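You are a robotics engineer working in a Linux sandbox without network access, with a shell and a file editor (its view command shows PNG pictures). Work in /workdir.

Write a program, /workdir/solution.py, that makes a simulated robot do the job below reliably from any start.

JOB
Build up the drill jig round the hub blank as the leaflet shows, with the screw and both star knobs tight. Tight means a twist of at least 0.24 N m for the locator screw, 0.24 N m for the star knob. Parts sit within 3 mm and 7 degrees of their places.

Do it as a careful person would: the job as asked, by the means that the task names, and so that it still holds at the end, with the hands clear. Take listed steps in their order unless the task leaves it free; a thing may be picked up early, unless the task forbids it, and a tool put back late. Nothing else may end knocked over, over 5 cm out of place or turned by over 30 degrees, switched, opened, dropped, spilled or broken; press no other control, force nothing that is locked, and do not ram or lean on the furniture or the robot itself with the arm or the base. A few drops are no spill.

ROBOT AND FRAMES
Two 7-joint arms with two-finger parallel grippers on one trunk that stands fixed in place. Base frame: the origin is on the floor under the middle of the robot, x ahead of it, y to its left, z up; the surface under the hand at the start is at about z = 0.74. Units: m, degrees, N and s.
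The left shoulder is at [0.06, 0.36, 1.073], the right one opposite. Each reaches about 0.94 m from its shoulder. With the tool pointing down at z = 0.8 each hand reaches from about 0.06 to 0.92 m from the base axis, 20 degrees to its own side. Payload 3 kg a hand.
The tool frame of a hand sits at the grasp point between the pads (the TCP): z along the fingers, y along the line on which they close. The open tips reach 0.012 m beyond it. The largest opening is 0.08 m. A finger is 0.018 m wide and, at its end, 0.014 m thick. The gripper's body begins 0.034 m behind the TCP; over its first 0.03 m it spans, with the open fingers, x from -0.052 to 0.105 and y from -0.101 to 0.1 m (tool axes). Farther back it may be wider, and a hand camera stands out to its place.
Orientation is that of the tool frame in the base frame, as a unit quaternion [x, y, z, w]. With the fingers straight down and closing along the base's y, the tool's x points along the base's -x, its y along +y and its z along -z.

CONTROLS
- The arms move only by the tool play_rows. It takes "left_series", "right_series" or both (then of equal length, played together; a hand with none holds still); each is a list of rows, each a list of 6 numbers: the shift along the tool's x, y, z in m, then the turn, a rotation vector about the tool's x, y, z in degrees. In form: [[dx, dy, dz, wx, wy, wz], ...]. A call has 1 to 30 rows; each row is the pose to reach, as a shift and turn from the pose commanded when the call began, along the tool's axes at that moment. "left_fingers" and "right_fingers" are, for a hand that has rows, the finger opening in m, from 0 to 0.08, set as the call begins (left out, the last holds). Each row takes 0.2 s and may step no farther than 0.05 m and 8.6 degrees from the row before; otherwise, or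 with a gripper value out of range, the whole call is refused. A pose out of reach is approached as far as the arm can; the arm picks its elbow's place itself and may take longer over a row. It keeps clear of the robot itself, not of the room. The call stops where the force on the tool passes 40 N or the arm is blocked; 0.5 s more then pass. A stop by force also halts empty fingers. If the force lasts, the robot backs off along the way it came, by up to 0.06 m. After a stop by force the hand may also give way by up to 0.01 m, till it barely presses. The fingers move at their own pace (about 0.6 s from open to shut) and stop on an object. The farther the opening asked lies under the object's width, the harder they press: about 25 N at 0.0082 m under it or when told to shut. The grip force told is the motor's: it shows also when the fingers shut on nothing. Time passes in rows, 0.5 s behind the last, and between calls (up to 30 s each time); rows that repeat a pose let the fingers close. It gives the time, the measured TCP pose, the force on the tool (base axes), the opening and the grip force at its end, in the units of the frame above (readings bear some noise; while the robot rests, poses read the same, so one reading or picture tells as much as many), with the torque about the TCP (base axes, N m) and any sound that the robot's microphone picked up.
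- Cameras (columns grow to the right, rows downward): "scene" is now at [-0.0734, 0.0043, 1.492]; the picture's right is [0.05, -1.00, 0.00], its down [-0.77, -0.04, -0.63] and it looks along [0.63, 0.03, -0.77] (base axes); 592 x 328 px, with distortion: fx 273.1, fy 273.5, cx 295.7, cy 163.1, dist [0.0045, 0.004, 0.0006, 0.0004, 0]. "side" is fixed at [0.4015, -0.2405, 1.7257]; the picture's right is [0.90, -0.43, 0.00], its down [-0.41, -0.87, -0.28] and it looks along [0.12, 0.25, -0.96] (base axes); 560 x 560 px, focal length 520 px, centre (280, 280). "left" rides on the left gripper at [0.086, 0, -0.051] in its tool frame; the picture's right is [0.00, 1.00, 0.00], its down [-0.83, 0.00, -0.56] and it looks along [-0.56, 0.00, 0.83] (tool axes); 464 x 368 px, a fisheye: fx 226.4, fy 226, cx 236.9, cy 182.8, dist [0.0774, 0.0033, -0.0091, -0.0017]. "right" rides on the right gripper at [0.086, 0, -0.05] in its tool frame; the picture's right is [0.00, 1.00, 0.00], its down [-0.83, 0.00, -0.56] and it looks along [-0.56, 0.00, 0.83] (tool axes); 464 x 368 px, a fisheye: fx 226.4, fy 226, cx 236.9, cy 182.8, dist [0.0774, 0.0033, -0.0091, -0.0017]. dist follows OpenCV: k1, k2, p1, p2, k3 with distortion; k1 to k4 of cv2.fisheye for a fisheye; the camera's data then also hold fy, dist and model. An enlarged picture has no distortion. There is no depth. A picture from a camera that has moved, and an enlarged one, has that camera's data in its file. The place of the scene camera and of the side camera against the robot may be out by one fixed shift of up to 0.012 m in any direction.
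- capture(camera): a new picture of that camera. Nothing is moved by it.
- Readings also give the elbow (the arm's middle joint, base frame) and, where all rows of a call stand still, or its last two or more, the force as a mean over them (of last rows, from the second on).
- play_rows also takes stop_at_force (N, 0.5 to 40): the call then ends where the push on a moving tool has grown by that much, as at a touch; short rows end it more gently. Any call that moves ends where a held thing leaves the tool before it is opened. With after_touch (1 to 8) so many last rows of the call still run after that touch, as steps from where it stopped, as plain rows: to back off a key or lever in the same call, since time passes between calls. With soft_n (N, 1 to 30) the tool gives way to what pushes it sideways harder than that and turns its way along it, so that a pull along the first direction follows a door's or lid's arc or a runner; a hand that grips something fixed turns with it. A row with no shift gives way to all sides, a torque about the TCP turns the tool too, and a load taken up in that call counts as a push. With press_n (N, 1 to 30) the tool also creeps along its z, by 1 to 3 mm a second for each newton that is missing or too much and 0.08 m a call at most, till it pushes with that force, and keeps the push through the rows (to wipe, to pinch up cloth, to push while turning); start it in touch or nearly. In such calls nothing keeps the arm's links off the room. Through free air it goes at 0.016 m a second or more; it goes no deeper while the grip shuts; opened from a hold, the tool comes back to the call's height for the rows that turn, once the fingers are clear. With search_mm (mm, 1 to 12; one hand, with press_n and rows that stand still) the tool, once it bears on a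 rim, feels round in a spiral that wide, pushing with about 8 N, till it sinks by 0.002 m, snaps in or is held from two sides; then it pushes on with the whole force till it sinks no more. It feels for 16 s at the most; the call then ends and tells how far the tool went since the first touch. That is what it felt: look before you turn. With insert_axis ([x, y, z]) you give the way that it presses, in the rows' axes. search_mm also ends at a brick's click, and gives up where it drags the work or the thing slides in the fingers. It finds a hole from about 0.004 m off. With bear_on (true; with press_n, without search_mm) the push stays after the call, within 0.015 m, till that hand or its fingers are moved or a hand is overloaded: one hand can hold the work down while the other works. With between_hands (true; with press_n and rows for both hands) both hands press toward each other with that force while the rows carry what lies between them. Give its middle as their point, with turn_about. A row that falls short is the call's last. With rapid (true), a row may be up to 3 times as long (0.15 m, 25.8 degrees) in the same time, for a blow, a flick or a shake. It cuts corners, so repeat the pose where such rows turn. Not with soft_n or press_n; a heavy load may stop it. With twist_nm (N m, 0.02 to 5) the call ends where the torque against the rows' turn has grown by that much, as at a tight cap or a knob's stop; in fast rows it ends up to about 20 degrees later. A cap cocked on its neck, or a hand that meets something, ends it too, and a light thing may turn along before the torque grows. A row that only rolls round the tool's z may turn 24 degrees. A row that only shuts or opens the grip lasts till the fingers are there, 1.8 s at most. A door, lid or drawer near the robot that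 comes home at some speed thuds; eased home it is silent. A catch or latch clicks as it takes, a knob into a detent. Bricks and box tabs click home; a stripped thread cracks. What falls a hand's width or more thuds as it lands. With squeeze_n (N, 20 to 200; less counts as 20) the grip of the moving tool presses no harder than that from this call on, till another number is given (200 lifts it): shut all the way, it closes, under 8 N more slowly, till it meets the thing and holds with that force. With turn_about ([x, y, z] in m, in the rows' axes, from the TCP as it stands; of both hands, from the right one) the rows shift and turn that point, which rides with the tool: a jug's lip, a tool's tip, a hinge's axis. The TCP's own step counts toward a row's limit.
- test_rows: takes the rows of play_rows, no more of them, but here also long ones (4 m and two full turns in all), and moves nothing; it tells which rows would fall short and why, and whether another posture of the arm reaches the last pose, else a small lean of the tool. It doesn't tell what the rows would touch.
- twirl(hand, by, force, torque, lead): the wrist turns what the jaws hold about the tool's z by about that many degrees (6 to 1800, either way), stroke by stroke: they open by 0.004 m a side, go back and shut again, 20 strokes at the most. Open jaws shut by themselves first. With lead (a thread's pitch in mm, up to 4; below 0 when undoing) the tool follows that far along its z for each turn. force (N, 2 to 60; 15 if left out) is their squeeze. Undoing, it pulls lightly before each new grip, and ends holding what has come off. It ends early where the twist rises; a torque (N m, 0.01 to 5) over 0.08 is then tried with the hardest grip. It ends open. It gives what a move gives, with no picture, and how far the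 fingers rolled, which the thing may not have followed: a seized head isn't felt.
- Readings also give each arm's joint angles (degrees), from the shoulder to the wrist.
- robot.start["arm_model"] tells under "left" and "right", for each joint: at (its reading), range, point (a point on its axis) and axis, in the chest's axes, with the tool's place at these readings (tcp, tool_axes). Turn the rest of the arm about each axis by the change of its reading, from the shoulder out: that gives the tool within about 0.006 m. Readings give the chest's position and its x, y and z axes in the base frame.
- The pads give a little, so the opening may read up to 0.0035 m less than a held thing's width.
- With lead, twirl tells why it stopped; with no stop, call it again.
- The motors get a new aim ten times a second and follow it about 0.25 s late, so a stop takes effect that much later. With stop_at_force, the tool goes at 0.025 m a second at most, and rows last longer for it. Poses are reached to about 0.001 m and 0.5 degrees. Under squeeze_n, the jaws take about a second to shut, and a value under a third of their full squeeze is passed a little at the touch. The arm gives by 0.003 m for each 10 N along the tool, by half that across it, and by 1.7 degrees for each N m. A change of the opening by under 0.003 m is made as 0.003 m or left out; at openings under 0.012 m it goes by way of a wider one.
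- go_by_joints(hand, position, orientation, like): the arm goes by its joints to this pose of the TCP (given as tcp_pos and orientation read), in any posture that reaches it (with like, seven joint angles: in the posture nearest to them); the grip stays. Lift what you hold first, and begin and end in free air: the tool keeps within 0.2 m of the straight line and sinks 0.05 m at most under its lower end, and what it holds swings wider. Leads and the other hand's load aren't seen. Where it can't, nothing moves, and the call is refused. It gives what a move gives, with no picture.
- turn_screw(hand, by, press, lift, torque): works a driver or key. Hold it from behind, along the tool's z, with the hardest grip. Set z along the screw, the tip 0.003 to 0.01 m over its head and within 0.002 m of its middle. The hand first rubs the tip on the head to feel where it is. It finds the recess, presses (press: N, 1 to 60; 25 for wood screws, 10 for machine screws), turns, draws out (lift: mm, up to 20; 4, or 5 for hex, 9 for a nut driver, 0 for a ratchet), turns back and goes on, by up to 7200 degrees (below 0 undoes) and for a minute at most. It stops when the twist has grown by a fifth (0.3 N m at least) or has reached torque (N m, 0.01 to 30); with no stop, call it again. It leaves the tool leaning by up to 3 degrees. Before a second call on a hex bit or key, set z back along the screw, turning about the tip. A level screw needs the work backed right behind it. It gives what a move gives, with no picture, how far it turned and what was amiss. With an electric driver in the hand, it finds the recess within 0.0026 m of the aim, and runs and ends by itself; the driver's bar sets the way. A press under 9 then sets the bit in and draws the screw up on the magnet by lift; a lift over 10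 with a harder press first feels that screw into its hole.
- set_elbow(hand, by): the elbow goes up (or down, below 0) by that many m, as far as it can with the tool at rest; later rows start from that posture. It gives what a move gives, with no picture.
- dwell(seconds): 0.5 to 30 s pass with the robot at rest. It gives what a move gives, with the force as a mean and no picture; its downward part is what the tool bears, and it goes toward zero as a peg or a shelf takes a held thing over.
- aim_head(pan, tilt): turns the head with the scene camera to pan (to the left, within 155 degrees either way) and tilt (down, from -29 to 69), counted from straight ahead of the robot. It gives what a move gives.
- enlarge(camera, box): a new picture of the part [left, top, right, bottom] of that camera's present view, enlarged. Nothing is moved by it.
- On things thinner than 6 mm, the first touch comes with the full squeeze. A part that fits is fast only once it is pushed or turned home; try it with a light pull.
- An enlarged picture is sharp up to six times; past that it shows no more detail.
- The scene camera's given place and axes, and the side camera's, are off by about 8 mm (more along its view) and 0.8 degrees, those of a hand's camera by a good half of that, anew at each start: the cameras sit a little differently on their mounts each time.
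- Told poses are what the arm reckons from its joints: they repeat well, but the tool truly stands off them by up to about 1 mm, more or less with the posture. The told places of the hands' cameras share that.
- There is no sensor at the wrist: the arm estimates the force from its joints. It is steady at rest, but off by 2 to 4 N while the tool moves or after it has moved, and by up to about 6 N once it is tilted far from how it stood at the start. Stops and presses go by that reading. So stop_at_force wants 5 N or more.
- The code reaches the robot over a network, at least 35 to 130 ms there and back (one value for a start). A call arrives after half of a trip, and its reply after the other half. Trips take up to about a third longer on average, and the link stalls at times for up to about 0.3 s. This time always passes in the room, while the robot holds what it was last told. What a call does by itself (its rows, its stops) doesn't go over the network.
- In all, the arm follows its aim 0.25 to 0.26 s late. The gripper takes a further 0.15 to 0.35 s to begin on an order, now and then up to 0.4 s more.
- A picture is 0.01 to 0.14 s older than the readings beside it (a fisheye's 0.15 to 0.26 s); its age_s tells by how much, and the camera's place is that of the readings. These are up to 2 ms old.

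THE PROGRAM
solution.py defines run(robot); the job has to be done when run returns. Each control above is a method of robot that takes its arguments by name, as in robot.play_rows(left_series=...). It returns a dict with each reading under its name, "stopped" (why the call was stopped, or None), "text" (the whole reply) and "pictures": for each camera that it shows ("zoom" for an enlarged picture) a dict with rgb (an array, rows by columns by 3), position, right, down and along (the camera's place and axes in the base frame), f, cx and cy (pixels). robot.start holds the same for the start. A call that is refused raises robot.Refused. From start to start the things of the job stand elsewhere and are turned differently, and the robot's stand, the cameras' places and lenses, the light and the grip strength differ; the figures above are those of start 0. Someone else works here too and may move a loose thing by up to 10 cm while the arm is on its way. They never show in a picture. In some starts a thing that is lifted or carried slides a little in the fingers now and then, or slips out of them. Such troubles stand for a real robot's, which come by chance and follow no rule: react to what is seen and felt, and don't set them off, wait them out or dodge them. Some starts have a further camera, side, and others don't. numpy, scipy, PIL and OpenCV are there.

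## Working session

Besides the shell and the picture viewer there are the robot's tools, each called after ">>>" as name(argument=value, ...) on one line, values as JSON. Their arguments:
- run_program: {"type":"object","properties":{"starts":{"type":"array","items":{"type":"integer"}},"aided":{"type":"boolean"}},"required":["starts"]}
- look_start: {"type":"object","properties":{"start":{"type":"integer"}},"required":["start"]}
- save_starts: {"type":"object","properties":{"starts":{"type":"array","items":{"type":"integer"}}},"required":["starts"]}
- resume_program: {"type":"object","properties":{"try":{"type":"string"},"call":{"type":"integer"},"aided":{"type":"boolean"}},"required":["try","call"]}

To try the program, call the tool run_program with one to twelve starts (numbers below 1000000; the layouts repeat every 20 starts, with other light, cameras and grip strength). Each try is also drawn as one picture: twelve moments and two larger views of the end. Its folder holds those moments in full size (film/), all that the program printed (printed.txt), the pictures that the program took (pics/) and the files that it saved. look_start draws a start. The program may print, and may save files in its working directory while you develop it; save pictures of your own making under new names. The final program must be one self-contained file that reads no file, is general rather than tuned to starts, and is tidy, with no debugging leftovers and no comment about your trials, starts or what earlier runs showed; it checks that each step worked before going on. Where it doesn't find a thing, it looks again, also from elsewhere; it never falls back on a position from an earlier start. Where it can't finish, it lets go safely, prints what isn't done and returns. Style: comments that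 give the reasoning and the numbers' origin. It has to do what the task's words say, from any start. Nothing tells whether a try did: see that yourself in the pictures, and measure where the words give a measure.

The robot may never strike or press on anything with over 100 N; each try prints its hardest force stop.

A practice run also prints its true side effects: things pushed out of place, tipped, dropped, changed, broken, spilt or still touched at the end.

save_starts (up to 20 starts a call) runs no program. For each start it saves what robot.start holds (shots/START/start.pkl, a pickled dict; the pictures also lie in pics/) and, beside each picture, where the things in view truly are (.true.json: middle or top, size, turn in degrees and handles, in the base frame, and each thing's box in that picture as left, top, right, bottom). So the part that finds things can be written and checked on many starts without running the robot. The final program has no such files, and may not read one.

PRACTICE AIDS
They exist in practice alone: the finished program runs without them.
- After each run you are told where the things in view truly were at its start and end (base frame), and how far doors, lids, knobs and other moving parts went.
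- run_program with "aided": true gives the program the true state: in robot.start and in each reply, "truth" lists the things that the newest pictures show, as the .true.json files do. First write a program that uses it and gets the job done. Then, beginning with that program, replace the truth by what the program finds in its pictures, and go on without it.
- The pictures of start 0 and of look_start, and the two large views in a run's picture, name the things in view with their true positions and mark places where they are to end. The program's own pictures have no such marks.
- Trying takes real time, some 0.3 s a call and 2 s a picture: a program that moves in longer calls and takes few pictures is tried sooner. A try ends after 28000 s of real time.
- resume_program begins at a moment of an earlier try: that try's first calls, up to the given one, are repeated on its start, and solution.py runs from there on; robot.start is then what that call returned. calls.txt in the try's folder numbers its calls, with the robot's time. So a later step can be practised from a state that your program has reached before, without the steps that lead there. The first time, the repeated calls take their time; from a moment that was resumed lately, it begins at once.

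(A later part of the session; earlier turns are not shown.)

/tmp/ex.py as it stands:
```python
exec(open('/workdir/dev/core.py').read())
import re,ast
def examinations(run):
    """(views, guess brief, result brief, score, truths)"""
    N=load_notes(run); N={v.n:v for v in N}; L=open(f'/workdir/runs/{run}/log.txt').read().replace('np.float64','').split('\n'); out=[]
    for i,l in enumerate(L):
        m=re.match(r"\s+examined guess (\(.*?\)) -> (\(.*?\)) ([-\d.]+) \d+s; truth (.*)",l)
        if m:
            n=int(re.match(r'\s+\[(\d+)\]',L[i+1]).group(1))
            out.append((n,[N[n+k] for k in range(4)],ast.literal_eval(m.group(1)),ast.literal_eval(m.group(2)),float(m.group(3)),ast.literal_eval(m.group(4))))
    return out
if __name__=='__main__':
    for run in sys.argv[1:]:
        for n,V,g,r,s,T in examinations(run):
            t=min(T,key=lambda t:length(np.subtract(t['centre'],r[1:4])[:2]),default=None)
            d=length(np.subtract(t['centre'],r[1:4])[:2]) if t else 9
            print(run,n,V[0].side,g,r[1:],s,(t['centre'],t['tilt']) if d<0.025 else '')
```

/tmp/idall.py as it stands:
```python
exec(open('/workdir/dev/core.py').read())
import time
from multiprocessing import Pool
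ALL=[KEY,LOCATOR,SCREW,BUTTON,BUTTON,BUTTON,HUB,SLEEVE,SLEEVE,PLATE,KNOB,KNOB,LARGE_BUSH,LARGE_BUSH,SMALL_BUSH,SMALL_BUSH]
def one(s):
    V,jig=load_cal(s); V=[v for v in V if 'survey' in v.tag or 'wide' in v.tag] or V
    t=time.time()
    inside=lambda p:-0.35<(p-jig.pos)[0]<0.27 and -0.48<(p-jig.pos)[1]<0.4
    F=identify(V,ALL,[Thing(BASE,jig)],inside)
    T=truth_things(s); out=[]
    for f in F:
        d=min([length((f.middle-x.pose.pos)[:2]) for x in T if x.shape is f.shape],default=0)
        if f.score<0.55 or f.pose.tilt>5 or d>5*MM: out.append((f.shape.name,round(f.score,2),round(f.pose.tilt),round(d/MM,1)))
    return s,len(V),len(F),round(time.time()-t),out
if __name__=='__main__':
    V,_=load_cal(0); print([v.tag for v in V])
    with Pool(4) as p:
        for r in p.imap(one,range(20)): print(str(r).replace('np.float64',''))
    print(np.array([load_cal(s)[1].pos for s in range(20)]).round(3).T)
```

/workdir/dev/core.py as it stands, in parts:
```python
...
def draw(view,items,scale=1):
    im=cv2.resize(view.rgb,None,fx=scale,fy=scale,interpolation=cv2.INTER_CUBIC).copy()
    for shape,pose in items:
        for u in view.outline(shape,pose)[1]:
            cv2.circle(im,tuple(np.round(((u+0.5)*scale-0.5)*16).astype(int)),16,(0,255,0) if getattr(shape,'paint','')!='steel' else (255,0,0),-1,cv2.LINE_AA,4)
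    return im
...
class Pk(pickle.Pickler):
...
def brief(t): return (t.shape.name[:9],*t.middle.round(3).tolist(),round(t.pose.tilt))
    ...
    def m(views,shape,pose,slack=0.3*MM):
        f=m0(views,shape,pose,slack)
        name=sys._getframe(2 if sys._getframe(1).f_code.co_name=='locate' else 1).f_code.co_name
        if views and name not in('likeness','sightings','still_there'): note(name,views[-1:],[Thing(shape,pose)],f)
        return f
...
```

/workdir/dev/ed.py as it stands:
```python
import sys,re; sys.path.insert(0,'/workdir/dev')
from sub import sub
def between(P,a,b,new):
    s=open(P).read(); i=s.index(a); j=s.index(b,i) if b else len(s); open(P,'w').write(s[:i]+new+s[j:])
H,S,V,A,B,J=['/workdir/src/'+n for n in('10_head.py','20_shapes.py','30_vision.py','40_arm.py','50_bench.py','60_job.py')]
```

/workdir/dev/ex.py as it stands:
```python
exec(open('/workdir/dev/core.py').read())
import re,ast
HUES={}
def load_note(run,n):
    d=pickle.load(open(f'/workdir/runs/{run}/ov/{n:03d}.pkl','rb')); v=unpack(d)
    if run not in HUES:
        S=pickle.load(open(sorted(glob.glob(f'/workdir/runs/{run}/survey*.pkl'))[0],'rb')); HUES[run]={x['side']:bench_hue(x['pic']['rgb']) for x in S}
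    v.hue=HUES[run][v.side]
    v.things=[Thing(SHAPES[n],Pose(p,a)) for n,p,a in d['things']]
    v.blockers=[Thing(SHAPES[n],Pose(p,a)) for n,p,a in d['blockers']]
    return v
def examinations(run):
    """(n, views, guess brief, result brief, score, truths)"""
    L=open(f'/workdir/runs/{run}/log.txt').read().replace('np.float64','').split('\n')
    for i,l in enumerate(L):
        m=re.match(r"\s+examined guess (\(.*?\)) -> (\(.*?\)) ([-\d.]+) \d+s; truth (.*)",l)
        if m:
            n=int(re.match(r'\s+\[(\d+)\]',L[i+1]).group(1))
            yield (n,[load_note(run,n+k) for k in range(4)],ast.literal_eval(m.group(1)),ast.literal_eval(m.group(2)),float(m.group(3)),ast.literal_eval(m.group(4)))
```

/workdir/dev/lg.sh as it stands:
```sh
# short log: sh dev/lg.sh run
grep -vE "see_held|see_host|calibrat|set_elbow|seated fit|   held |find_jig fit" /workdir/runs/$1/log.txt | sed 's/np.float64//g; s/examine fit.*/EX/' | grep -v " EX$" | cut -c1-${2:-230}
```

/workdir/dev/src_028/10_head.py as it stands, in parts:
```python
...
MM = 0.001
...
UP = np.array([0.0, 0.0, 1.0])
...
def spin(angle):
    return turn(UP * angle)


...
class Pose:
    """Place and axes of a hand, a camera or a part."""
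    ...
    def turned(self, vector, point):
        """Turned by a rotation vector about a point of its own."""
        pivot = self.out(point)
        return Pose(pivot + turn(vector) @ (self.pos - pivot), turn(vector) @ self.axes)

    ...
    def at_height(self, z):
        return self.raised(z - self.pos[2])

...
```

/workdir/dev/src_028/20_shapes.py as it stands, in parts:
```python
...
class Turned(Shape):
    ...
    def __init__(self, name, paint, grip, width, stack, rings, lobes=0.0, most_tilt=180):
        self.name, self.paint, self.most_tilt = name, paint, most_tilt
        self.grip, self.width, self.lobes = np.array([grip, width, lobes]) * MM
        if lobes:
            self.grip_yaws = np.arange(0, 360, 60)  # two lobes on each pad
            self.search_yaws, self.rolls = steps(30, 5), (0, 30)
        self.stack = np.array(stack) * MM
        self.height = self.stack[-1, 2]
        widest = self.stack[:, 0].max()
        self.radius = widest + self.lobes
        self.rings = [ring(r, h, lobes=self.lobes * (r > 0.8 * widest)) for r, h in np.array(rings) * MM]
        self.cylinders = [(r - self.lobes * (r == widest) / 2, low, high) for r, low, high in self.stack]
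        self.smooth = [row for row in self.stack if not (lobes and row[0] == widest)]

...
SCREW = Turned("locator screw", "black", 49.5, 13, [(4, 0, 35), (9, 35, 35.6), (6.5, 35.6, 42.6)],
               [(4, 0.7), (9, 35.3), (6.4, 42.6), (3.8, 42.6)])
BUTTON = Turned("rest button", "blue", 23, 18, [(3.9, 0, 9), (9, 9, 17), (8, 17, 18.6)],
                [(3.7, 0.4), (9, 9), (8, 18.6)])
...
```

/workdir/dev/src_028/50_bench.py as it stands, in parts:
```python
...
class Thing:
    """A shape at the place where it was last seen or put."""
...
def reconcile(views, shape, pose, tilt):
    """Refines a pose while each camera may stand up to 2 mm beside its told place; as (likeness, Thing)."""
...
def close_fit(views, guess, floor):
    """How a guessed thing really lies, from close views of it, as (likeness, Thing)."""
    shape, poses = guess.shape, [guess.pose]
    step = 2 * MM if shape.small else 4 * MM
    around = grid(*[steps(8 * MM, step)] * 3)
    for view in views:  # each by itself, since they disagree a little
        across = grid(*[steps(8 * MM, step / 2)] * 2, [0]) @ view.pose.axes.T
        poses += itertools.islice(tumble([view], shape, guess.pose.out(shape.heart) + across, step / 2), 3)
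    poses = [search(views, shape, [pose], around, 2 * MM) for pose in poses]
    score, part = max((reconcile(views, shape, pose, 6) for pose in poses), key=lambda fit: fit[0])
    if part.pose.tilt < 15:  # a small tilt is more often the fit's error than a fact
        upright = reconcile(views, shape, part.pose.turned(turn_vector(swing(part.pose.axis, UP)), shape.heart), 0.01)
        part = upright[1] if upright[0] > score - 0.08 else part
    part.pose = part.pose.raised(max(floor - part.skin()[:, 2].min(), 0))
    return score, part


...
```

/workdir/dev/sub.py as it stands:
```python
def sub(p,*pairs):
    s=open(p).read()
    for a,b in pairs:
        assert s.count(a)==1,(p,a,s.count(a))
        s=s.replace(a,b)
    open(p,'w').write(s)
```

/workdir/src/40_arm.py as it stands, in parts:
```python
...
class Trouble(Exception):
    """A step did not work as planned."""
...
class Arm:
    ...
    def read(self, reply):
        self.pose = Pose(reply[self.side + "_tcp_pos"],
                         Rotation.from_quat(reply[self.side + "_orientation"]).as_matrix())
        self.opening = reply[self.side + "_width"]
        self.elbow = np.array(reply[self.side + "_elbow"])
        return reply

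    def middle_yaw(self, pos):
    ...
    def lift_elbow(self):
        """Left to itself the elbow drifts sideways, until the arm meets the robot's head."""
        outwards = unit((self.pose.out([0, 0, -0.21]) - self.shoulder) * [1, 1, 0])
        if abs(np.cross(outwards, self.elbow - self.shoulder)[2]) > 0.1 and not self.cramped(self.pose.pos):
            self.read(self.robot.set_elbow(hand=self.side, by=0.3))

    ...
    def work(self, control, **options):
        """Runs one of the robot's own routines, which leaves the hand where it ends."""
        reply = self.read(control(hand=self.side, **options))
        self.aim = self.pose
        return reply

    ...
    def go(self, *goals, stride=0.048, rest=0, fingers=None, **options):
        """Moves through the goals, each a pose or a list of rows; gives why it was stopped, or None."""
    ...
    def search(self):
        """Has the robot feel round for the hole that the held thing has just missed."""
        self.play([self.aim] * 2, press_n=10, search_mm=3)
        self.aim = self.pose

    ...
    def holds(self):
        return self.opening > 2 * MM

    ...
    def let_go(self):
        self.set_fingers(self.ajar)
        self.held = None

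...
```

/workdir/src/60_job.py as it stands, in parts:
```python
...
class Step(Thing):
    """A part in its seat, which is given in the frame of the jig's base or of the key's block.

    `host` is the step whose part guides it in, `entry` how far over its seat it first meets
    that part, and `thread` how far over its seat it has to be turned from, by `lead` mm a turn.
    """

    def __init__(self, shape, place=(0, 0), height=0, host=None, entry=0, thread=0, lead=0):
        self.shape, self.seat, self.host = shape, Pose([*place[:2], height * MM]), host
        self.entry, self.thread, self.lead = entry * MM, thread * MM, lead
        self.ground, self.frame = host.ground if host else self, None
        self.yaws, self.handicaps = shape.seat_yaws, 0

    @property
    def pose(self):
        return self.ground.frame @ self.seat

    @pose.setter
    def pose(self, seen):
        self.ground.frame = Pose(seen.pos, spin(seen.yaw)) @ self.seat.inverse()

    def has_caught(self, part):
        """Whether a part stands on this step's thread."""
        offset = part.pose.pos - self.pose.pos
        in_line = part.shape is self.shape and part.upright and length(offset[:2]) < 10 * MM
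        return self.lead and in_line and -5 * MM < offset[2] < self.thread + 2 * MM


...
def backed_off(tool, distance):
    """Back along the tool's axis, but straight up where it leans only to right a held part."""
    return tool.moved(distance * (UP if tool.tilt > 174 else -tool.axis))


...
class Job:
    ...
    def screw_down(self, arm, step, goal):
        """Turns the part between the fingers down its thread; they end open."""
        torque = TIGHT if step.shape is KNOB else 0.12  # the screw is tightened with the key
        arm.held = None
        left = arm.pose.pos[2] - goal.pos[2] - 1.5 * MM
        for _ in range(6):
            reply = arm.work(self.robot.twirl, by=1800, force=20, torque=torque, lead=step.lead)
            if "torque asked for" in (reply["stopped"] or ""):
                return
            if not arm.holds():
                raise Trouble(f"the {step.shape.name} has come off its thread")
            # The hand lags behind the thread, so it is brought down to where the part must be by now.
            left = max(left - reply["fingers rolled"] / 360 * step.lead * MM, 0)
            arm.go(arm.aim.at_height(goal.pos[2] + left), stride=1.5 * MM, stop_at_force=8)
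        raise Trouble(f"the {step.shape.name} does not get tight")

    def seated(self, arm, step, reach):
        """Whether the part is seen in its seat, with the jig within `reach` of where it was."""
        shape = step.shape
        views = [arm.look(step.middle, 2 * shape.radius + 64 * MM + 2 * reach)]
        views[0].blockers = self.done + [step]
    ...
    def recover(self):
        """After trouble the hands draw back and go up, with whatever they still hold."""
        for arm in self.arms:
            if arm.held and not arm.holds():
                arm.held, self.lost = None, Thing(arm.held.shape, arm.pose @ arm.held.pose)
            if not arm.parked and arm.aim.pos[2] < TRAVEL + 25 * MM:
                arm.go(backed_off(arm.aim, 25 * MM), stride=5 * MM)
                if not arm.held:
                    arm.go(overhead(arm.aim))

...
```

```bash
cd /workdir; sh dev/lg.sh 028_start908 330 | sed -n '/twirl from/,$p' | head -60
```

```text
   twirl from left [ 28.  36.  13. 110. -13.  35.   9.] 45
   >> twirl 260.4 None | fingers rolled: 1120.0 / strokes: 7
      now at [ 0.5351 -0.0407  0.8018] [  -4.   50.   48.  107.  -50.   47. -190.]
   >> twirl 323.3 None | fingers rolled: 720.0 / strokes: 5
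      now at [ 0.535  -0.0404  0.7987] [  -4.   50.   47.  107.  -51.   47. -190.]
   >> twirl 377.7 the force on the tool passed its limit at 40 N (the readings are from after the stop); the commanded pose is now the measured one | stops so far: 1, the hardest at 40 N / stopped: the force on the tool passed its limit at 40 N (the readings are from after the stop); the commanded pose is now the measured one / 
      now at [ 0.5313 -0.0414  0.7963] [ -20.   76.   72.  105.  -81.   70. -210.]
   >> twirl 404.9 the arm has no room for the strokes | stops so far: 1, the hardest at 40 N / fingers rolled: 2.0 / strokes: 5 / stopped: the arm has no room for the strokes
      now at [ 0.5336 -0.0422  0.797 ] [ -21.   79.   74.  104.  -83.   72. -210.]
   >> twirl 434.4 the arm has no room for the strokes | stops so far: 1, the hardest at 40 N / fingers rolled: 2.0 / strokes: 5 / stopped: the arm has no room for the strokes
      now at [ 0.5336 -0.0422  0.7968] [ -21.   79.   74.  104.  -83.   72. -210.]
   >> twirl 462.0 the arm has no room for the strokes | stops so far: 1, the hardest at 40 N / fingers rolled: 2.0 / strokes: 5 / stopped: the arm has no room for the strokes
      now at [ 0.5337 -0.0422  0.7968] [ -21.   79.   74.  104.  -83.   72. -210.]
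Setback: the locator screw does not get tight.
   >> play_rows 463.9 None | left hand out of reach, approached as far as the arm can: row 1 (row 1: joint 7 at its end (1 is at the shoulder); short by 0.004 m and 0.0 degrees) / left joints allow a turn about the tool's z of: [0.0, -360.0] / stops so far: 1, the hardest at 40 N
   >> play_rows 464.7 None | left hand out of reach, approached as far as the arm can: row 1 (row 1: joint 7 at its end (1 is at the shoulder); short by 0.019 m and 0.0 degrees) / left joints allow a turn about the tool's z of: [0.0, -360.0] / stops so far: 1, the hardest at 40 N
   >> play_rows 466.1 None | left hand out of reach, approached as far as the arm can: row 1 (row 1: joint 7 at its end (1 is at the shoulder); short by 0.019 m and 0.0 degrees) / left joints allow a turn about the tool's z of: [0.0, -360.0] / stops so far: 1, the hardest at 40 N
Setback: the left arm was stopped: the pose is out of reach.
   >> play_rows 466.9 None | left hand out of reach, approached as far as the arm can: row 1 (row 1: joint 7 at its end (1 is at the shoulder); short by 0.004 m and 0.0 degrees) / left joints allow a turn about the tool's z of: [0.0, -360.0] / stops so far: 1, the hardest at 40 N
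   >> play_rows 467.6 None | left hand out of reach, approached as far as the arm can: row 1 (row 1: joint 7 at its end (1 is at the shoulder); short by 0.019 m and 0.0 degrees) / left joints allow a turn about the tool's z of: [0.0, -360.0] / stops so far: 1, the hardest at 40 N
   >> play_rows 468.5 None | left hand out of reach, approached as far as the arm can: row 1 (row 1: joint 7 at its end (1 is at the shoulder); short by 0.019 m and 0.0 degrees) / left joints allow a turn about the tool's z of: [0.0, -360.0] / stops so far: 1, the hardest at 40 N
Setback: the left arm was stopped: the pose is out of reach.
   >> play_rows 469.2 None | left hand out of reach, approached as far as the arm can: row 1 (row 1: joint 7 at its end (1 is at the shoulder); short by 0.004 m and 0.0 degrees) / left joints allow a turn about the tool's z of: [0.0, -360.0] / stops so far: 1, the hardest at 40 N
   >> play_rows 470.0 None | left hand out of reach, approached as far as the arm can: row 1 (row 1: joint 7 at its end (1 is at the shoulder); short by 0.019 m and 0.0 degrees) / left joints allow a turn about the tool's z of: [0.0, -360.0] / stops so far: 1, the hardest at 40 N
   >> play_rows 470.7 None | left hand out of reach, approached as far as the arm can: row 1 (row 1: joint 7 at its end (1 is at the shoulder); short by 0.019 m and 0.0 degrees) / left joints allow a turn about the tool's z of: [0.0, -360.0] / stops so far: 1, the hardest at 40 N
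Setback: the left arm was stopped: the pose is out of reach.
   >> play_rows 471.5 None | left hand out of reach, approached as far as the arm can: row 1 (row 1: joint 7 at its end (1 is at the shoulder); short by 0.004 m and 0.0 degrees) / left joints allow a turn about the tool's z of: [0.0, -360.0] / stops so far: 1, the hardest at 40 N
   >> play_rows 472.2 None | left hand out of reach, approached as far as the arm can: row 1 (row 1: joint 7 at its end (1 is at the shoulder); short by 0.019 m and 0.0 degrees) / left joints allow a turn about the tool's z of: [0.0, -360.0] / stops so far: 1, the hardest at 40 N
   >> play_rows 472.9 None | left hand out of reach, approached as far as the arm can: row 1 (row 1: joint 7 at its end (1 is at the shoulder); short by 0.019 m and 0.0 degrees) / left joints allow a turn about the tool's z of: [0.0, -360.0] / stops so far: 1, the hardest at 40 N
Setback: the left arm was stopped: the pose is out of reach.
   >> play_rows 473.7 None | left hand out of reach, approached as far as the arm can: row 1 (row 1: joint 7 at its end (1 is at the shoulder); short by 0.004 m and 0.0 degrees) / left joints allow a turn about the tool's z of: [0.0, -360.0] / stops so far: 1, the hardest at 40 N
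   >> play_rows 474.4 None | left hand out of reach, approached as far as the arm can: row 1 (row 1: joint 7 at its end (1 is at the shoulder); short by 0.019 m and 0.0 degrees) / left joints allow a turn about the tool's z of: [0.0, -360.0] / stops so far: 1, the hardest at 40 N
   >> play_rows 475.2 None | left hand out of reach, approached as far as the arm can: row 1 (row 1: joint 7 at its end (1 is at the shoulder); short by 0.019 m and 0.0 degrees) / left joints allow a turn about the tool's z of: [0.0, -360.0] / stops so far: 1, the hardest at 40 N
Setback: the left arm was stopped: the pose is out of reach.
   >> play_rows 475.9 None | left hand out of reach, approached as far as the arm can: row 1 (row 1: joint 7 at its end (1 is at the shoulder); short by 0.004 m and 0.0 degrees) / left joints allow a turn about the tool's z of: [0.0, -360.0] / stops so far: 1, the hardest at 40 N
   >> play_rows 476.7 None | left hand out of reach, approached as far as the arm can: row 1 (row 1: joint 7 at its end (1 is at the shoulder); short by 0.019 m and 0.0 degrees) / left joints allow a turn about the tool's z of: [0.0, -360.0] / stops so far: 1, the hardest at 40 N
   >> play_rows 477.4 None | left hand out of reach, approached as far as the arm can: row 1 (row 1: joint 7 at its end (1 is at the shoulder); short by 0.019 m and 0.0 degrees) / left joints allow a turn about the tool's z of: [0.0, -360.0] / stops so far: 1, the hardest at 40 N
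Setback: the left arm was stopped: the pose is out of reach.
   >> play_rows 478.2 None | left hand out of reach, approached as far as the arm can: row 1 (row 1: joint 7 at its end (1 is at the shoulder); short by 0.004 m and 0.0 degrees) / left joints allow a turn about the tool's z of: [0.0, -360.0] / stops so far: 1, the hardest at 40 N
   >> play_rows 478.9 None | left hand out of reach, approached as far as the arm can: row 1 (row 1: joint 7 at its end (1 is at the shoulder); short by 0.019 m and 0.0 degrees) / left joints allow a turn about the tool's z of: [0.0, -360.0] / stops so far: 1, the hardest at 40 N
   >> play_rows 479.7 None | left hand out of reach, approached as far as the arm can: row 1 (row 1: joint 7 at its end (1 is at the shoulder); short by 0.019 m and 0.0 degrees) / left joints allow a turn about the tool's z of: [0.0, -360.0] / stops so far: 1, the hardest at 40 N
Setback: the left arm was stopped: the pose is out of reach.
   >> play_rows 480.4 None | left hand out of reach, approached as far as the arm can: row 1 (row 1: joint 7 at its end (1 is at the shoulder); short by 0.004 m and 0.0 degrees) / left joints allow a turn about the tool's z of: [0.0, -360.0] / stops so far: 1, the hardest at 40 N
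   >> play_rows 481.2 None | left hand out of reach, approached as far as the arm can: row 1 (row 1: joint 7 at its end (1 is at the shoulder); short by 0.019 m and 0.0 degrees) / left joints allow a turn about the tool's z of: [0.0, -360.0] / stops so far: 1, the hardest at 40 N
== leave call 149 t 481.2 [ -21.   80.   75.  104.  -84.   73. -210.] [-26. -41.  -0. 159.   0.  61. -26.]
   >> play_rows 481.9 None | left hand out of reach, approached as far as the arm can: row 1 (row 1: joint 7 at its end (1 is at the shoulder); short by 0.019 m and 0.0 degrees) / left joints allow a turn about the tool's z of: [0.0, -360.0] / stops so far: 1, the hardest at 40 N
Setback: the left arm was stopped: the pose is out of reach.
   >> play_rows 482.7 None | left hand out of reach, approached as far as the arm can: row 1 (row 1: joint 7 at its end (1 is at the shoulder); short by 0.004 m and 0.0 degrees) / left joints allow a turn about the tool's z of: [0.0, -360.0] / stops so far: 1, the hardest at 40 N
   >> play_rows 483.4 None | left hand out of reach, approached as far as the arm can: row 1 (row 1: joint 7 at its end (1 is at the shoulder); short by 0.019 m and 0.0 degrees) / left joints allow a turn about the tool's z of: [0.0, -360.0] / stops so far: 1, the hardest at 40 N
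   >> play_rows 484.2 None | left hand out of reach, approached as far as the arm can: row 1 (row 1: joint 7 at its end (1 is at the shoulder); short by 0.019 m and 0.0 degrees) / left joints allow a turn about the tool's z of: [0.0, -360.0] / stops so far: 1, the hardest at 40 N
Setback: the left arm was stopped: the pose is out of reach.
   >> play_rows 484.9 None | left hand out of reach, approached as far as the arm can: row 1 (row 1: joint 7 at its end (1 is at the shoulder); short by 0.004 m and 0.0 degrees) / left joints allow a turn about the tool's z of: [0.0, -360.0] / stops so far: 1, the hardest at 40 N
   >> play_rows 485.7 None | left hand out of reach, approached as far as the arm can: row 1 (row 1: joint 7 at its end (1 is at the shoulder); short by 0.019 m and 0.0 degrees) / left joints allow a turn about the tool's z of: [0.0, -360.0] / stops so far: 1, the hardest at 40 N
   >> play_rows 486.4 None | left hand out of reach, approached as far as the arm can: row 1 (row 1: joint 7 at its end (1 is at the shoulder); short by 0.019 m and 0.0 degrees) / left joints allow a turn about the tool's z of: [0.0, -360.0] / stops so far: 1, the hardest at 40 N
Setback: the left arm was stopped: the pose is out of reach.
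   >> play_rows 487.1 None | left hand out of reach, approached as far as the arm can: row 1 (row 1: joint 7 at its end (1 is at the shoulder); short by 0.004 m and 0.0 degrees) / left joints allow a turn about the tool's z of: [0.0, -360.0] / stops so far: 1, the hardest at 40 N
   >> play_rows 487.9 None | left hand out of reach, approached as far as the arm can: row 1 (row 1: joint 7 at its end (1 is at the shoulder); short by 0.019 m and 0.0 degrees) / left joints allow a turn about the tool's z of: [0.0, -360.0] / stops so far: 1, the hardest at 40 N
   >> play_rows 488.6 None | left hand out of reach, approached as far as the arm can: row 1 (row 1: joint 7 at its end (1 is at the shoulder); short by 0.019 m and 0.0 degrees) / left joints allow a turn about the tool's z of: [0.0, -360.0] / stops so far: 1, the hardest at 40 N
Setback: the left arm was stopped: the pose is out of reach.
   >> play_rows 489.4 None | left hand out of reach, approached as far as the arm can: row 1 (row 1: joint 7 at its end (1 is at the shoulder); short by 0.004 m and 0.0 degrees) / left joints allow a turn about the tool's z of: [0.0, -360.0] / stops so far: 1, the hardest at 40 N
```

```bash
cd /workdir; cat > /tmp/e1.py <<'EOF'
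exec(open('/workdir/dev/ed.py').read())
sub(A,
('''        self.elbow = np.array(reply[self.side + "_elbow"])
''','''        self.elbow = np.array(reply[self.side + "_elbow"])
        self.last_joint = reply[self.side + "_joint angles"][6]
'''),
('''    @property
    def parked(self):
''','''    def unwind(self):
        """Near the last joint's stop, rolls the hand back by 120 degrees: two of a star knob's lobes."""
        wound = self.sign * (self.last_joint + 45)
        if abs(wound) > 135:
            self.go([self.aim @ Pose(np.zeros(3), spin(np.sign(wound) * angle)) for angle in range(20, 121, 20)])
            self.lift_elbow()

    @property
    def parked(self):
'''))
between(J,'''            if "torque asked for" in (reply["stopped"] or ""):''','''        raise Trouble(f"the {step.shape.name} does not get tight")''',
'''            if not arm.holds():
                raise Trouble(f"the {step.shape.name} has come off its thread")
            left -= reply.get("fingers rolled", 0) / 360 * step.lead * MM
            tight = "torque asked for" in (reply["stopped"] or "") and left < step.thread / 2
            if tight or step.shape is SCREW and left < 0:  # on its round head the fingers may slip first
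                return
            arm.let_go()
            arm.unwind()
            # The hand lags behind the thread, so it is brought down to where the part must be by now.
            arm.go(arm.aim.at_height(goal.pos[2] + max(left, 0)), stride=1.5 * MM, stop_at_force=8)
''')
sub(J,
('''                arm.go(backed_off(arm.aim, 25 * MM), stride=5 * MM)
''','''                if arm.go(backed_off(arm.aim, 25 * MM), stride=5 * MM):
                    arm.unwind()
'''))
EOF
python3 /tmp/e1.py; sed -n '/def screw_down/,/def seated/p' src/60_job.py; for r in runs/02[258]_*; do grep -B3 -E "twirl from|>> twirl" $r/log.txt | grep "down" | cut -c1-60; done | head -60; sh dev/lg.sh 028_start912 260 | grep -vE ">> set_elbow|close_in" | sed -n '/fit rest button/,/fit hub/p' | head -120
```

```text
    def screw_down(self, arm, step, goal):
        """Turns the part between the fingers down its thread; they end open."""
        torque = TIGHT if step.shape is KNOB else 0.12  # the screw is tightened with the key
        arm.held = None
        left = arm.pose.pos[2] - goal.pos[2] - 1.5 * MM
        for _ in range(6):
            reply = arm.work(self.robot.twirl, by=1800, force=20, torque=torque, lead=step.lead)
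            if not arm.holds():
                raise Trouble(f"the {step.shape.name} has come off its thread")
            left -= reply.get("fingers rolled", 0) / 360 * step.lead * MM
            tight = "torque asked for" in (reply["stopped"] or "") and left < step.thread / 2
            if tight or step.shape is SCREW and left < 0:  # on its round head the fingers may slip first
                return
            arm.let_go()
            arm.unwind()
            # The hand lags behind the thread, so it is brought down to where the part must be by now.
            arm.go(arm.aim.at_height(goal.pos[2] + max(left, 0)), stride=1.5 * MM, stop_at_force=8)
        raise Trouble(f"the {step.shape.name} does not get tight")

    def seated(self, arm, step, reach):
   down [ 0.6718  0.0568 -0.3554] [-1.8 -1.7 -1.4]
   down [-0.4741  0.1383 -0.2732] [-1.9  0.8 -2.6]
   down [-0.2311 -0.1476 -0.4627] [ 0.5 -0.3 -1.7]
   down [-0.2718  0.0315  0.2397] [-1.3  1.5  1.4]
   down [-0.3817  0.4658 -0.0926] [ 0.6 -0.3  0.3]
   down [-0.22    0.1703 -0.5983] [-2.7  1.4  3. ]
   down [ 0.4022 -0.2446 -0.1601] [-0.3  1.4  0.8]
   down [-13.3926   0.5405   0.0532] [ 6.8 10.   0.4]
   down [-0.6414 -1.0176  0.1247] [1.7 1.8 0. ]
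   down [-0.0622 -0.1759  0.1522] [-1.8  2.   1.7]
   down [-0.0299  0.4017 -0.8403] [ 0.6  0.  -0.3]
   down [-0.2234 -0.441   0.1223] [ 0.4  0.  -0.6]
   down [0.4981 0.5619 0.1964] [2.2 0.  5.5]
   down [-0.0695  0.1611 -0.7809] [-2.9 -2.   4.4]
   down [ 0.0809 -0.8275 -0.3608] [-1.  -1.5  1.3]
   down [-0.2254 -0.2352  0.9994] [-0.9 -0.2  0.6]
   down [-0.1762  0.6533 -0.4616] [ 0.5  0.9 -1.1]
   down [ 0.1113 -1.0258  0.2732] [ 0.  -2.3 -1.2]
   down [ 0.4087 -0.305   0.4483] [ 0.9 -0.4  1.1]
   down [-0.5053  1.2383 -0.9633] [-1.1  0.8 -4.8]
   down [-0.4005  0.4896 -0.4317] [1.2 0.2 2.5]
   down [-0.4827 -0.8526  0.4029] [ 1.5 -0.8  2.6]
   down [-0.1366  0.0788  0.2644] [-0.2  1.  -0.2]
   down [-0.0432  0.9531 -1.0161] [ 0.7  0.6 -1.2]
   down [-0.3648 -0.0297 -0.1338] [0.7 1.2 0.5]
   down [-0.1794  0.1695  0.4509] [ 0.1 -0.2  1.7]
   down [-0.1175 -0.1898  0.7179] [ 0.4 -0.1  1.8]
   down [ 0.0503  0.3535 -0.8723] [ 0.1  1.6 -0.7]
   down [-0.3334 -0.7211  1.7777] [-1.2 -0.3 -0.3]
   down [-0.2828  0.0707  0.3274] [-0.5 -1.6 -1.3]
   down [ 0.1715  0.9531 -1.2379] [-0.5  0.2 -1.4]
   down [-0.3338  0.0152 -0.5206] [-0.1  1.7  0.9]
   down [ 0.0139 -0.8419  1.7136] [ 1.4 -0.7 -1.3]
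   down [ 0.3096 -0.0876 -0.1671] [ 1.5  0.  -0.7]
   down [-0.3095 -1.5583  0.3485] [ 2.2  0.1 -0.5]
== fit rest button call 150 t 371.0 [ 34.  38.  23.  95. -16.  49. -37.] [-163.   51.  141.  157.  -32.   71.    1.]
   take right ('rest butt', 0.76, -0.369, 0.751, 0) hand [-0. -0.  0. 40.] tool [ 0.  0. 23.] holdtilt 180 width 18.0 handicap 0.0
   seized [ 0.7445  0.     23.3818] 179.9 0.0166
   down [0.0066 0.4384 0.2665] [0.9 1.5 0.9]
   seated True [ 0.2 -0.2  0.1]
== fit rest button call 175 t 408.5 [-17. -41.  -8. 159.  -6.  62. -20.] [20. 51.  7. 78. -7. 51. 29.]
   take right ('rest butt', 0.724, -0.244, 0.755, 0) hand [ 0.  0.  0. 20.] tool [ 0.  0. 23.] holdtilt 180 width 18.0 handicap 0.0
   seized [-0.0486  0.     22.3788] 179.8 0.0166
   down [ 0.2506 -0.0979  1.0677] [0.3 0.9 0. ]
   seated True [-0.  -0.3  0.3]
== fit rest button call 197 t 438.8 [-17. -41.  -8. 159.  -6.  62. -20.] [37. 45. -9. 90.  8. 45. 96.]
   take right ('rest butt', 0.775, -0.19, 0.747, 0) hand [-0. -0.  0.  0.] tool [ 0.  0. 23.] holdtilt 180 width 18.0 handicap 0.0
   seized [ 0.4956  0.     23.293 ] 179.9 0.0166
   search from [ 0.6686 -0.0686  0.7804]
   >> play_rows 480.2 None | right joints allow a turn about the tool's z of: [190.0, -190.0] / the right tool went since the first touch: [-0.0008, 0.0005, -0.003]
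   search from [ 0.6674 -0.0681  0.7776]
   >> play_rows 497.1 None | right joints allow a turn about the tool's z of: [190.0, -190.0] / the right tool went since the first touch: [-0.0007, 0.0002, -0.0011]
   down [-0.9799  1.0881  1.5351] [ 1.9 -6.   6.9]
   seated False [ 0.3 -0.   0. ]
   seated False [0.1 0.1 0.1]
Setback: the rest button is not seen in its seat.
   surveyed 116 lost ('rest butt', 0.667, -0.07, 0.761, 0) real 918
   identified 0 of 1 []
   examined guess ('rest butt', 0.667, -0.07, 0.762, 0) -> ('rest butt', 0.669, -0.067, 0.767, 74) 0.39 6s; truth []
   examined guess ('rest butt', 0.784, -0.504, 0.754, 109) -> ('rest butt', 0.787, -0.506, 0.751, 11) 0.28 6s; truth []
   examined guess ('rest butt', 0.667, -0.07, 0.768, 152) -> ('rest butt', 0.669, -0.067, 0.767, 75) 0.39 6s; truth []
   examined guess ('rest butt', 0.784, -0.504, 0.753, 109) -> ('rest butt', 0.784, -0.504, 0.755, 14) 0.28 7s; truth []
   examined guess ('rest butt', 0.74, -0.507, 0.753, 75) -> ('rest butt', 0.748, -0.508, 0.754, 140) 0.15 6s; truth []
   examined guess ('rest butt', 0.749, -0.462, 0.765, 118) -> ('rest butt', 0.753, -0.475, 0.761, 152) 0.13 6s; truth []
   examined guess ('rest butt', 0.708, -0.47, 0.78, 142) -> ('rest butt', 0.721, -0.478, 0.786, 69) 0.13 6s; truth []
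   identified 0 of 0 []
Setback: the rest button is not found.
   surveyed 144 lost ('rest butt', 0.667, -0.07, 0.761, 0) real 1205
   identified 0 of 1 []
   examined guess ('rest butt', 0.667, -0.07, 0.762, 0) -> ('rest butt', 0.669, -0.07, 0.762, 0) 0.40 6s; truth []
   examined guess ('rest butt', 0.67, -0.068, 0.76, 23) -> ('rest butt', 0.668, -0.072, 0.765, 19) 0.40 6s; truth []
   examined guess ('rest butt', 0.785, -0.504, 0.753, 112) -> ('rest butt', 0.786, -0.502, 0.752, 29) 0.29 6s; truth []
   examined guess ('rest butt', 0.772, -0.5, 0.765, 117) -> ('rest butt', 0.785, -0.505, 0.757, 19) 0.28 6s; truth []
   examined guess ('rest butt', 0.738, -0.507, 0.746, 54) -> ('rest butt', 0.747, -0.509, 0.754, 142) 0.19 5s; truth []
   examined guess ('rest butt', 0.71, -0.464, 0.787, 35) -> ('rest butt', 0.716, -0.471, 0.801, 111) 0.10 6s; truth []
   examined guess ('rest butt', 0.736, -0.484, 0.746, 54) -> ('rest butt', 0.735, -0.488, 0.755, 74) 0.27 6s; truth []
   identified 0 of 0 []
   take left ('rest butt', 0.669, -0.07, 0.762, 0) hand [ -17.   10.    0. -120.] tool [ 0.   0.  25.4] holdtilt 160 width 18.0 handicap 2.0
Setback: the rest button is not where it was.
   surveyed 174 lost ('rest butt', 0.672, -0.062, 0.762, 0) real 1501
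   identified 0 of 1 []
   examined guess ('rest butt', 0.667, -0.07, 0.762, 0) -> ('rest butt', 0.669, -0.068, 0.768, 75) 0.40 6s; truth []
   examined guess ('rest butt', 0.667, -0.071, 0.767, 51) -> ('rest butt', 0.668, -0.069, 0.766, 42) 0.39 6s; truth []
   examined guess ('rest butt', 0.787, -0.509, 0.752, 67) -> ('rest butt', 0.786, -0.506, 0.751, 13) 0.30 7s; truth []
   examined guess ('rest butt', 0.744, -0.459, 0.77, 115) -> ('rest butt', 0.751, -0.475, 0.764, 18) 0.11 6s; truth []
   examined guess ('rest butt', 0.737, -0.5, 0.757, 107) -> ('rest butt', 0.732, -0.491, 0.772, 71) 0.22 7s; truth []
   examined guess ('rest butt', 0.712, -0.469, 0.779, 137) -> ('rest butt', 0.723, -0.484, 0.788, 66) 0.09 6s; truth []
   examined guess ('rest butt', 0.772, -0.498, 0.765, 109) -> ('rest butt', 0.777, -0.502, 0.753, 159) 0.24 6s; truth []
   identified 0 of 0 []
Setback: the rest button is not found.
   surveyed 202 lost ('rest butt', 0.672, -0.062, 0.762, 0) real 1805
   identified 0 of 1 []
   examined guess ('rest butt', 0.667, -0.07, 0.762, 0) -> ('rest butt', 0.668, -0.072, 0.766, 18) 0.39 6s; truth []
   examined guess ('rest butt', 0.67, -0.069, 0.76, 23) -> ('rest butt', 0.669, -0.072, 0.765, 20) 0.40 6s; truth []
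   examined guess ('rest butt', 0.782, -0.503, 0.756, 114) -> ('rest butt', 0.787, -0.501, 0.753, 33) 0.28 7s; truth []
   examined guess ('rest butt', 0.737, -0.506, 0.75, 61) -> ('rest butt', 0.746, -0.508, 0.754, 142) 0.19 6s; truth []
   examined guess ('rest butt', 0.738, -0.462, 0.79, 85) -> ('rest butt', 0.747, -0.468, 0.78, 30) 0.07 6s; truth []
   examined guess ('rest butt', 0.771, -0.498, 0.765, 114) -> ('rest butt', 0.783, -0.505, 0.758, 15) 0.27 7s; truth []
   examined guess ('rest butt', 0.728, -0.049, 0.756, 142) -> ('rest butt', 0.721, -0.04, 0.762, 0) 0.86 7s; truth []
   identified 0 of 0 []
   take right ('rest butt', 0.669, -0.072, 0.765, 20) hand [ -8. -19.   0.   5.] tool [ 0.  0. 23.] holdtilt 180 width 18.0 handicap 0.0
Setback: the rest button is not where it was.
   surveyed 231 lost ('rest butt', 0.669, -0.072, 0.765, 20) real 2108
   identified 0 of 1 []
   examined guess ('rest butt', 0.667, -0.07, 0.762, 0) -> ('rest butt', 0.668, -0.068, 0.768, 74) 0.40 7s; truth []
   examined guess ('rest butt', 0.668, -0.072, 0.758, 13) -> ('rest butt', 0.666, -0.075, 0.769, 98) 0.53 8s; truth []
   identified 0 of 0 []
   take right ('rest butt', 0.666, -0.075, 0.769, 98) hand [ 0.  0.  0. 72.] tool [-1.  -5.8 17.2] holdtilt 82 width 17.8 handicap 1.7
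   seized [17.8744  0.      3.7671] 81.7 0.017
   set down rest button
   examined guess ('rest butt', 0.476, -0.069, 0.751, 98) -> ('rest butt', 0.477, -0.069, 0.75, 90) 0.55 7s; truth []
   set down at ('rest butt', 0.477, -0.069, 0.75, 90)
   take right ('rest butt', 0.477, -0.069, 0.75, 90) hand [  0.  -0.   0. 120.] tool [ 2.8 -5.3 -2. ] holdtilt 90 width 7.5 handicap 2.5
   seized [-1.7473  0.      5.695 ] 90.1 0.007
   hand over rest button
   take left ('rest butt', 0.449, 0.012, 0.989, 45) hand [-45.  -0.   0. -78.] tool [ 0.  0. 23.] holdtilt 180 width 18.0 handicap 0.0
   seized [-0.1619  0.     22.9548] 178.2 0.0166
   handed over [array([  83.,   -7.,  -48.,  142.,   67.,   36., -101.]), array([ -81.,   20.,  117.,  145.,   50.,   25., -100.])]
   down [ 0.3663 -0.5302  1.7602] [-0.1  0.5 -0.4]
   seated True [-0.3 -0.1  0.2]
== fit hub blank call 695 t 1533.6 [  46.   54.  -15.   74.   12.   54. -162.] [-163.   51.  141.  157.  -32.   71.    1.]
```

```bash
cd /workdir; cat > /tmp/e1.py <<'EOF'
exec(open('/workdir/dev/ed.py').read())
sub(J,
('''            reply = arm.work(self.robot.twirl, by=1800, force=20, torque=torque, lead=step.lead)
''','''            angle = float(np.clip(360 * (left / MM + 1.5) / step.lead, 360, 1800))  # the tips must not run aground
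            reply = arm.work(self.robot.twirl, by=angle, force=20, torque=torque, lead=step.lead)
'''),
('''step.shape is SCREW and left < 0:''','''step.shape is SCREW and left < -0.5 * MM:'''))
EOF
python3 /tmp/e1.py
cat > /tmp/v.py <<'EOF'
exec(open('/workdir/dev/ex.py').read())
E=list(examinations('028_start912'))
e1=[e for e in E if e[0]==116][0]; e2=[e for e in E if abs(e[4]-0.53)<0.001][0]
ims=[]
true=e2[1][0].things[0]
for v in e1[1]: ims.append(v.rgb)
for v in e1[1]: ims.append(draw(v,v.things))
for v in e1[1]: ims.append(draw(v,[true]))
ims=[cv2.resize(i,(380,380)) for i in ims]
cv2.imwrite('/tmp/m.png',np.vstack([np.hstack(ims[k:k+4]) for k in (0,4,8)])[...,::-1])
print(true.pose.pos,true.pose.axis,e1[1][0].things[0].pose.pos,e1[1][0].things[0].pose.axis)
print(reconcile(e1[1],BUTTON,true.pose,6)[0])
EOF
python3 /tmp/v.py
```

```text
[ 0.6632 -0.0833  0.7702] [ 0.3087  0.9406 -0.1414] [ 0.672  -0.0591  0.7647] [-0.3624 -0.8914  0.2721]
0.49108720733768785
```

View /tmp/m.png

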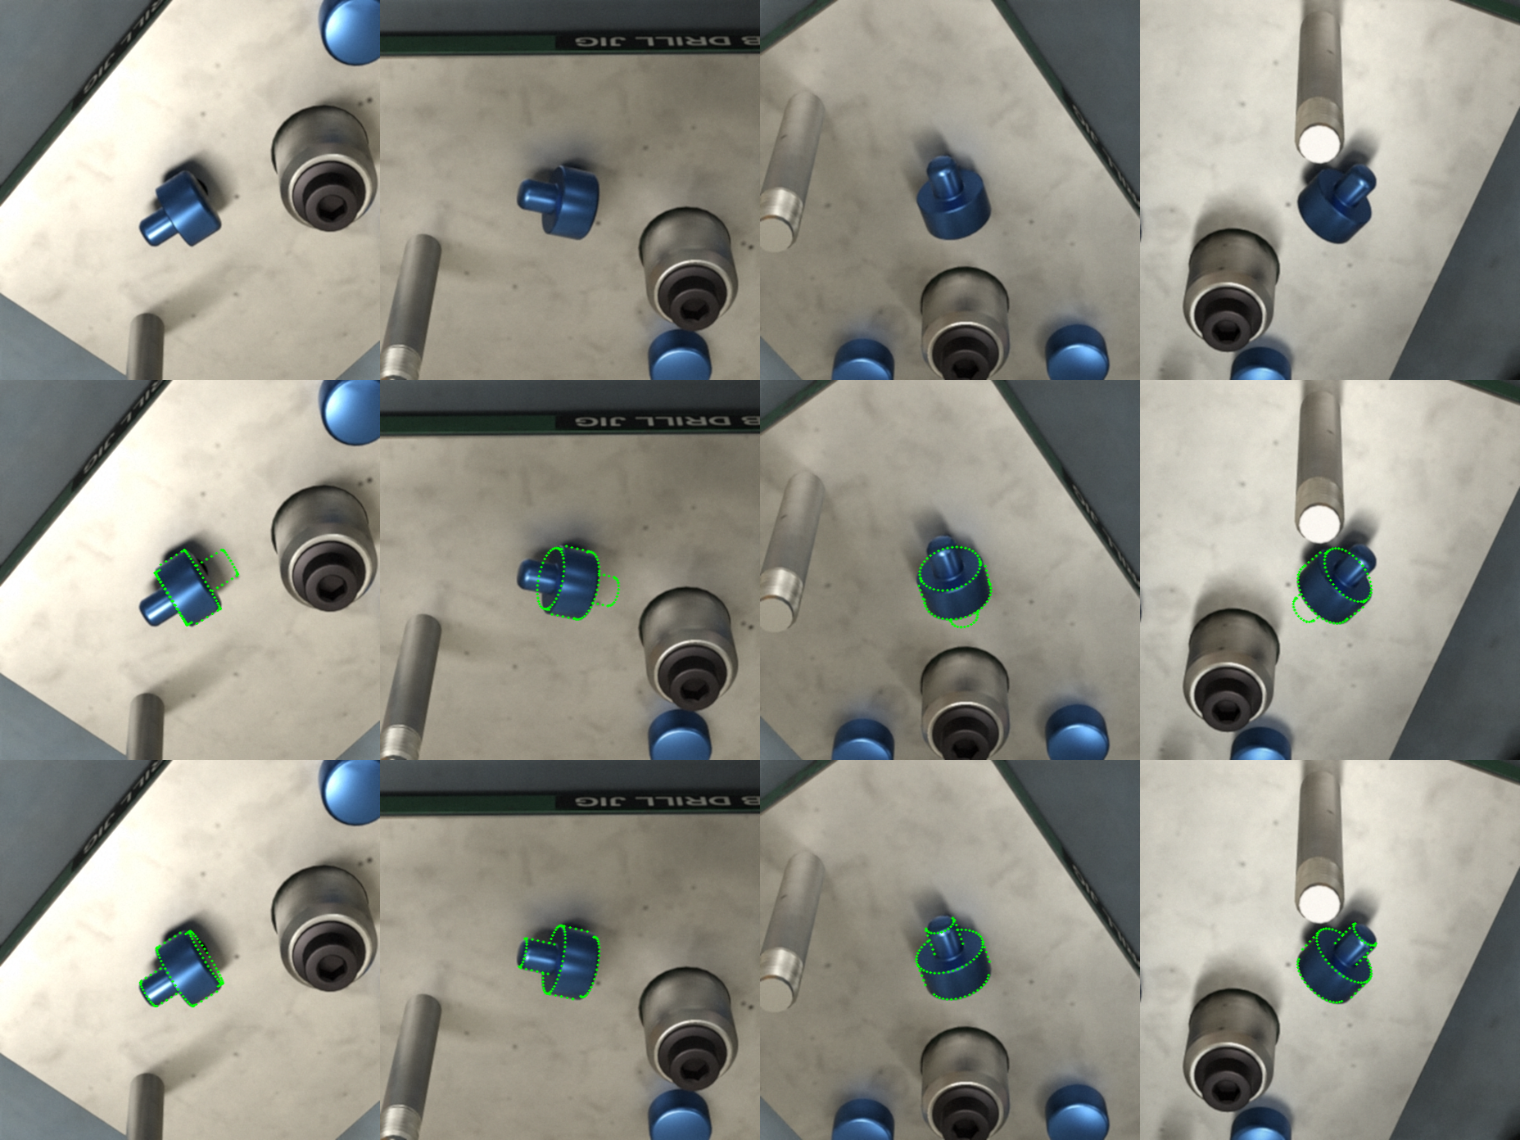

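```bash
cd /workdir; cat > /tmp/e1.py <<'EOF'
exec(open('/workdir/dev/ed.py').read())
sub(B,
('''    poses = [search(views, shape, [pose], around, 2 * MM) for pose in poses]
''','''    if isinstance(shape, Turned) and shape.small:  # most edges belong to its head, which is alike from both ends
        poses += [pose.turned(180 * pose.axes[:, 0], shape.head) for pose in poses]
    poses = [search(views, shape, [pose], around, 2 * MM) for pose in poses]
'''))
sub(S,
('''        self.radius = widest + self.lobes
''','''        self.radius, self.head = widest + self.lobes, UP * self.stack[self.stack[:, 0].argmax(), 1:].mean()
'''))
EOF
python3 /tmp/e1.py
cat > /tmp/t.py <<'EOF'
exec(open('/workdir/dev/ex.py').read())
import time
from multiprocessing import Pool
cv2.setNumThreads(1)
E=[e for e in examinations('028_start912') if abs(e[3][1]-0.668)<0.01]
def one(k):
    n,V,g,r,s,T=E[k]
    shape=V[0].things[0].shape
    axes=np.eye(3) if g[4]<1 else V[0].things[0].pose.axes
    guess=Thing(shape,Pose(np.array(g[1:4])-axes@UP*shape.height/2,axes)); t=time.time()
    sc,guess=close_fit(V,guess,0.7395)
    print(n,'old',r[1:],s,'new',round(float(sc),2),brief(guess)[1:],round(time.time()-t),flush=True)
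with Pool(3) as p: p.map(one,range(len(E)),1)
EOF
nproc; python3 /tmp/t.py
```

```text
2
144 old (0.669, -0.07, 0.762, 0) 0.4 new 0.47 (0.665, -0.074, 0.77, 100) 16
124 old (0.669, -0.067, 0.767, 75) 0.39 new 0.51 (0.665, -0.075, 0.77, 104) 17
116 old (0.669, -0.067, 0.767, 74) 0.39 new 0.53 (0.666, -0.074, 0.769, 99) 17
148 old (0.668, -0.072, 0.765, 19) 0.4 new 0.4 (0.668, -0.067, 0.767, 74) 16
178 old (0.668, -0.069, 0.766, 42) 0.39 new 0.51 (0.666, -0.074, 0.769, 99) 17
174 old (0.669, -0.068, 0.768, 75) 0.4 new 0.53 (0.666, -0.074, 0.769, 99) 18
202 old (0.668, -0.072, 0.766, 18) 0.39 new 0.51 (0.666, -0.074, 0.769, 99) 17
231 old (0.668, -0.068, 0.768, 74) 0.4 new 0.51 (0.666, -0.075, 0.769, 100) 17
206 old (0.669, -0.072, 0.765, 20) 0.4 new 0.54 (0.666, -0.075, 0.769, 99) 17
235 old (0.666, -0.075, 0.769, 98) 0.53 new 0.52 (0.666, -0.074, 0.769, 99) 11
```

```bash
cd /workdir; cat dev/idall.py; grep -c "examined guess" runs/*/log.txt | grep -v ":0"; sh dev/lg.sh 028_start912 400 | grep -E "identified" | head -2; python3 - <<'EOF'
import pickle
T=pickle.load(open('/workdir/alltruth.pkl','rb'))
for k in sorted(T):
    print(k,[(t['name'],t.get('tilt')) for t in T[k] if (t.get('tilt') or 0)>3])
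EOF
```

```text
exec(open('/workdir/dev/core.py').read())
import time
from multiprocessing import Pool
cv2.setNumThreads(1)
ALL=[KEY]+[s.shape for s in leaflet_steps()[1:]]
s0=sightings
def sightings(*a):
    for sc,t in s0(*a):
        t.score=float(sc); yield sc,t
def one(s):
    V,jig=load_cal(s); V=[v for v in V if 'survey' in v.tag or 'wide' in v.tag] or V
    t=time.time()
    inside=lambda p:-0.35<(p-jig.pos)[0]<0.27 and -0.48<(p-jig.pos)[1]<0.4
    F=identify(V,ALL,[Thing(BASE,jig)],inside)
    T=truth_things(s); out=[]
    for f in F:
        d=min([length((f.middle-x.pose.pos)[:2]) for x in T if x.shape is f.shape],default=0)
        if f.score<0.52 or f.pose.pos[2]>0.743 or f.pose.tilt>5 or d>5*MM: out.append((f.shape.name,round(f.score,2),round(f.pose.tilt),round(d/MM,1),round(f.pose.pos[2],3)))
    return s,len(V),len(F),round(time.time()-t),out
if __name__=='__main__':
    with Pool(2) as p:
        for r in p.imap(one,[int(a) for a in sys.argv[1:]] or range(20)): print(str(r).replace('np.float64',''),flush=True)
runs/021_start602/log.txt:61
runs/021_start607/log.txt:38
runs/021_start611/log.txt:62
runs/022_start703/log.txt:1
runs/022_start706/log.txt:2
runs/022_start709/log.txt:1
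runs/024_start805/log.txt:21
runs/024_start810/log.txt:49
runs/024_start815/log.txt:41
runs/024_start817/log.txt:11
runs/025_start901/log.txt:1
runs/025_start902/log.txt:1
runs/025_start905/log.txt:2
runs/026_start810/log.txt:15
runs/028_start910/log.txt:3
runs/028_start911/log.txt:4
runs/028_start912/log.txt:32
   identified 16 of 16 [('bush plat', 0.506, 0.139, 0.758, 0), ('hub blank', 0.726, 0.158, 0.755, 0), ('hex key', 0.463, -0.199, 0.794, 0), ('rest butt', 0.724, -0.244, 0.755, 0), ('large dri', 0.514, -0.333, 0.751, 0), ('spacer sl', 0.711, -0.363, 0.762, 0), ('small dri', 0.788, -0.059, 0.751, 0), ('large dri', 0.778, -0.323, 0.75, 0), ('small dri', 0.514, -0.133, 0.751, 0), ('rest butt', 0.76, -
   identified 0 of 1 []
0 []
1 []
2 []
3 []
4 []
5 []
6 []
7 []
8 []
9 []
10 []
11 []
12 [('rest button', 90)]
13 []
14 []
15 []
16 []
17 []
18 []
19 []
```

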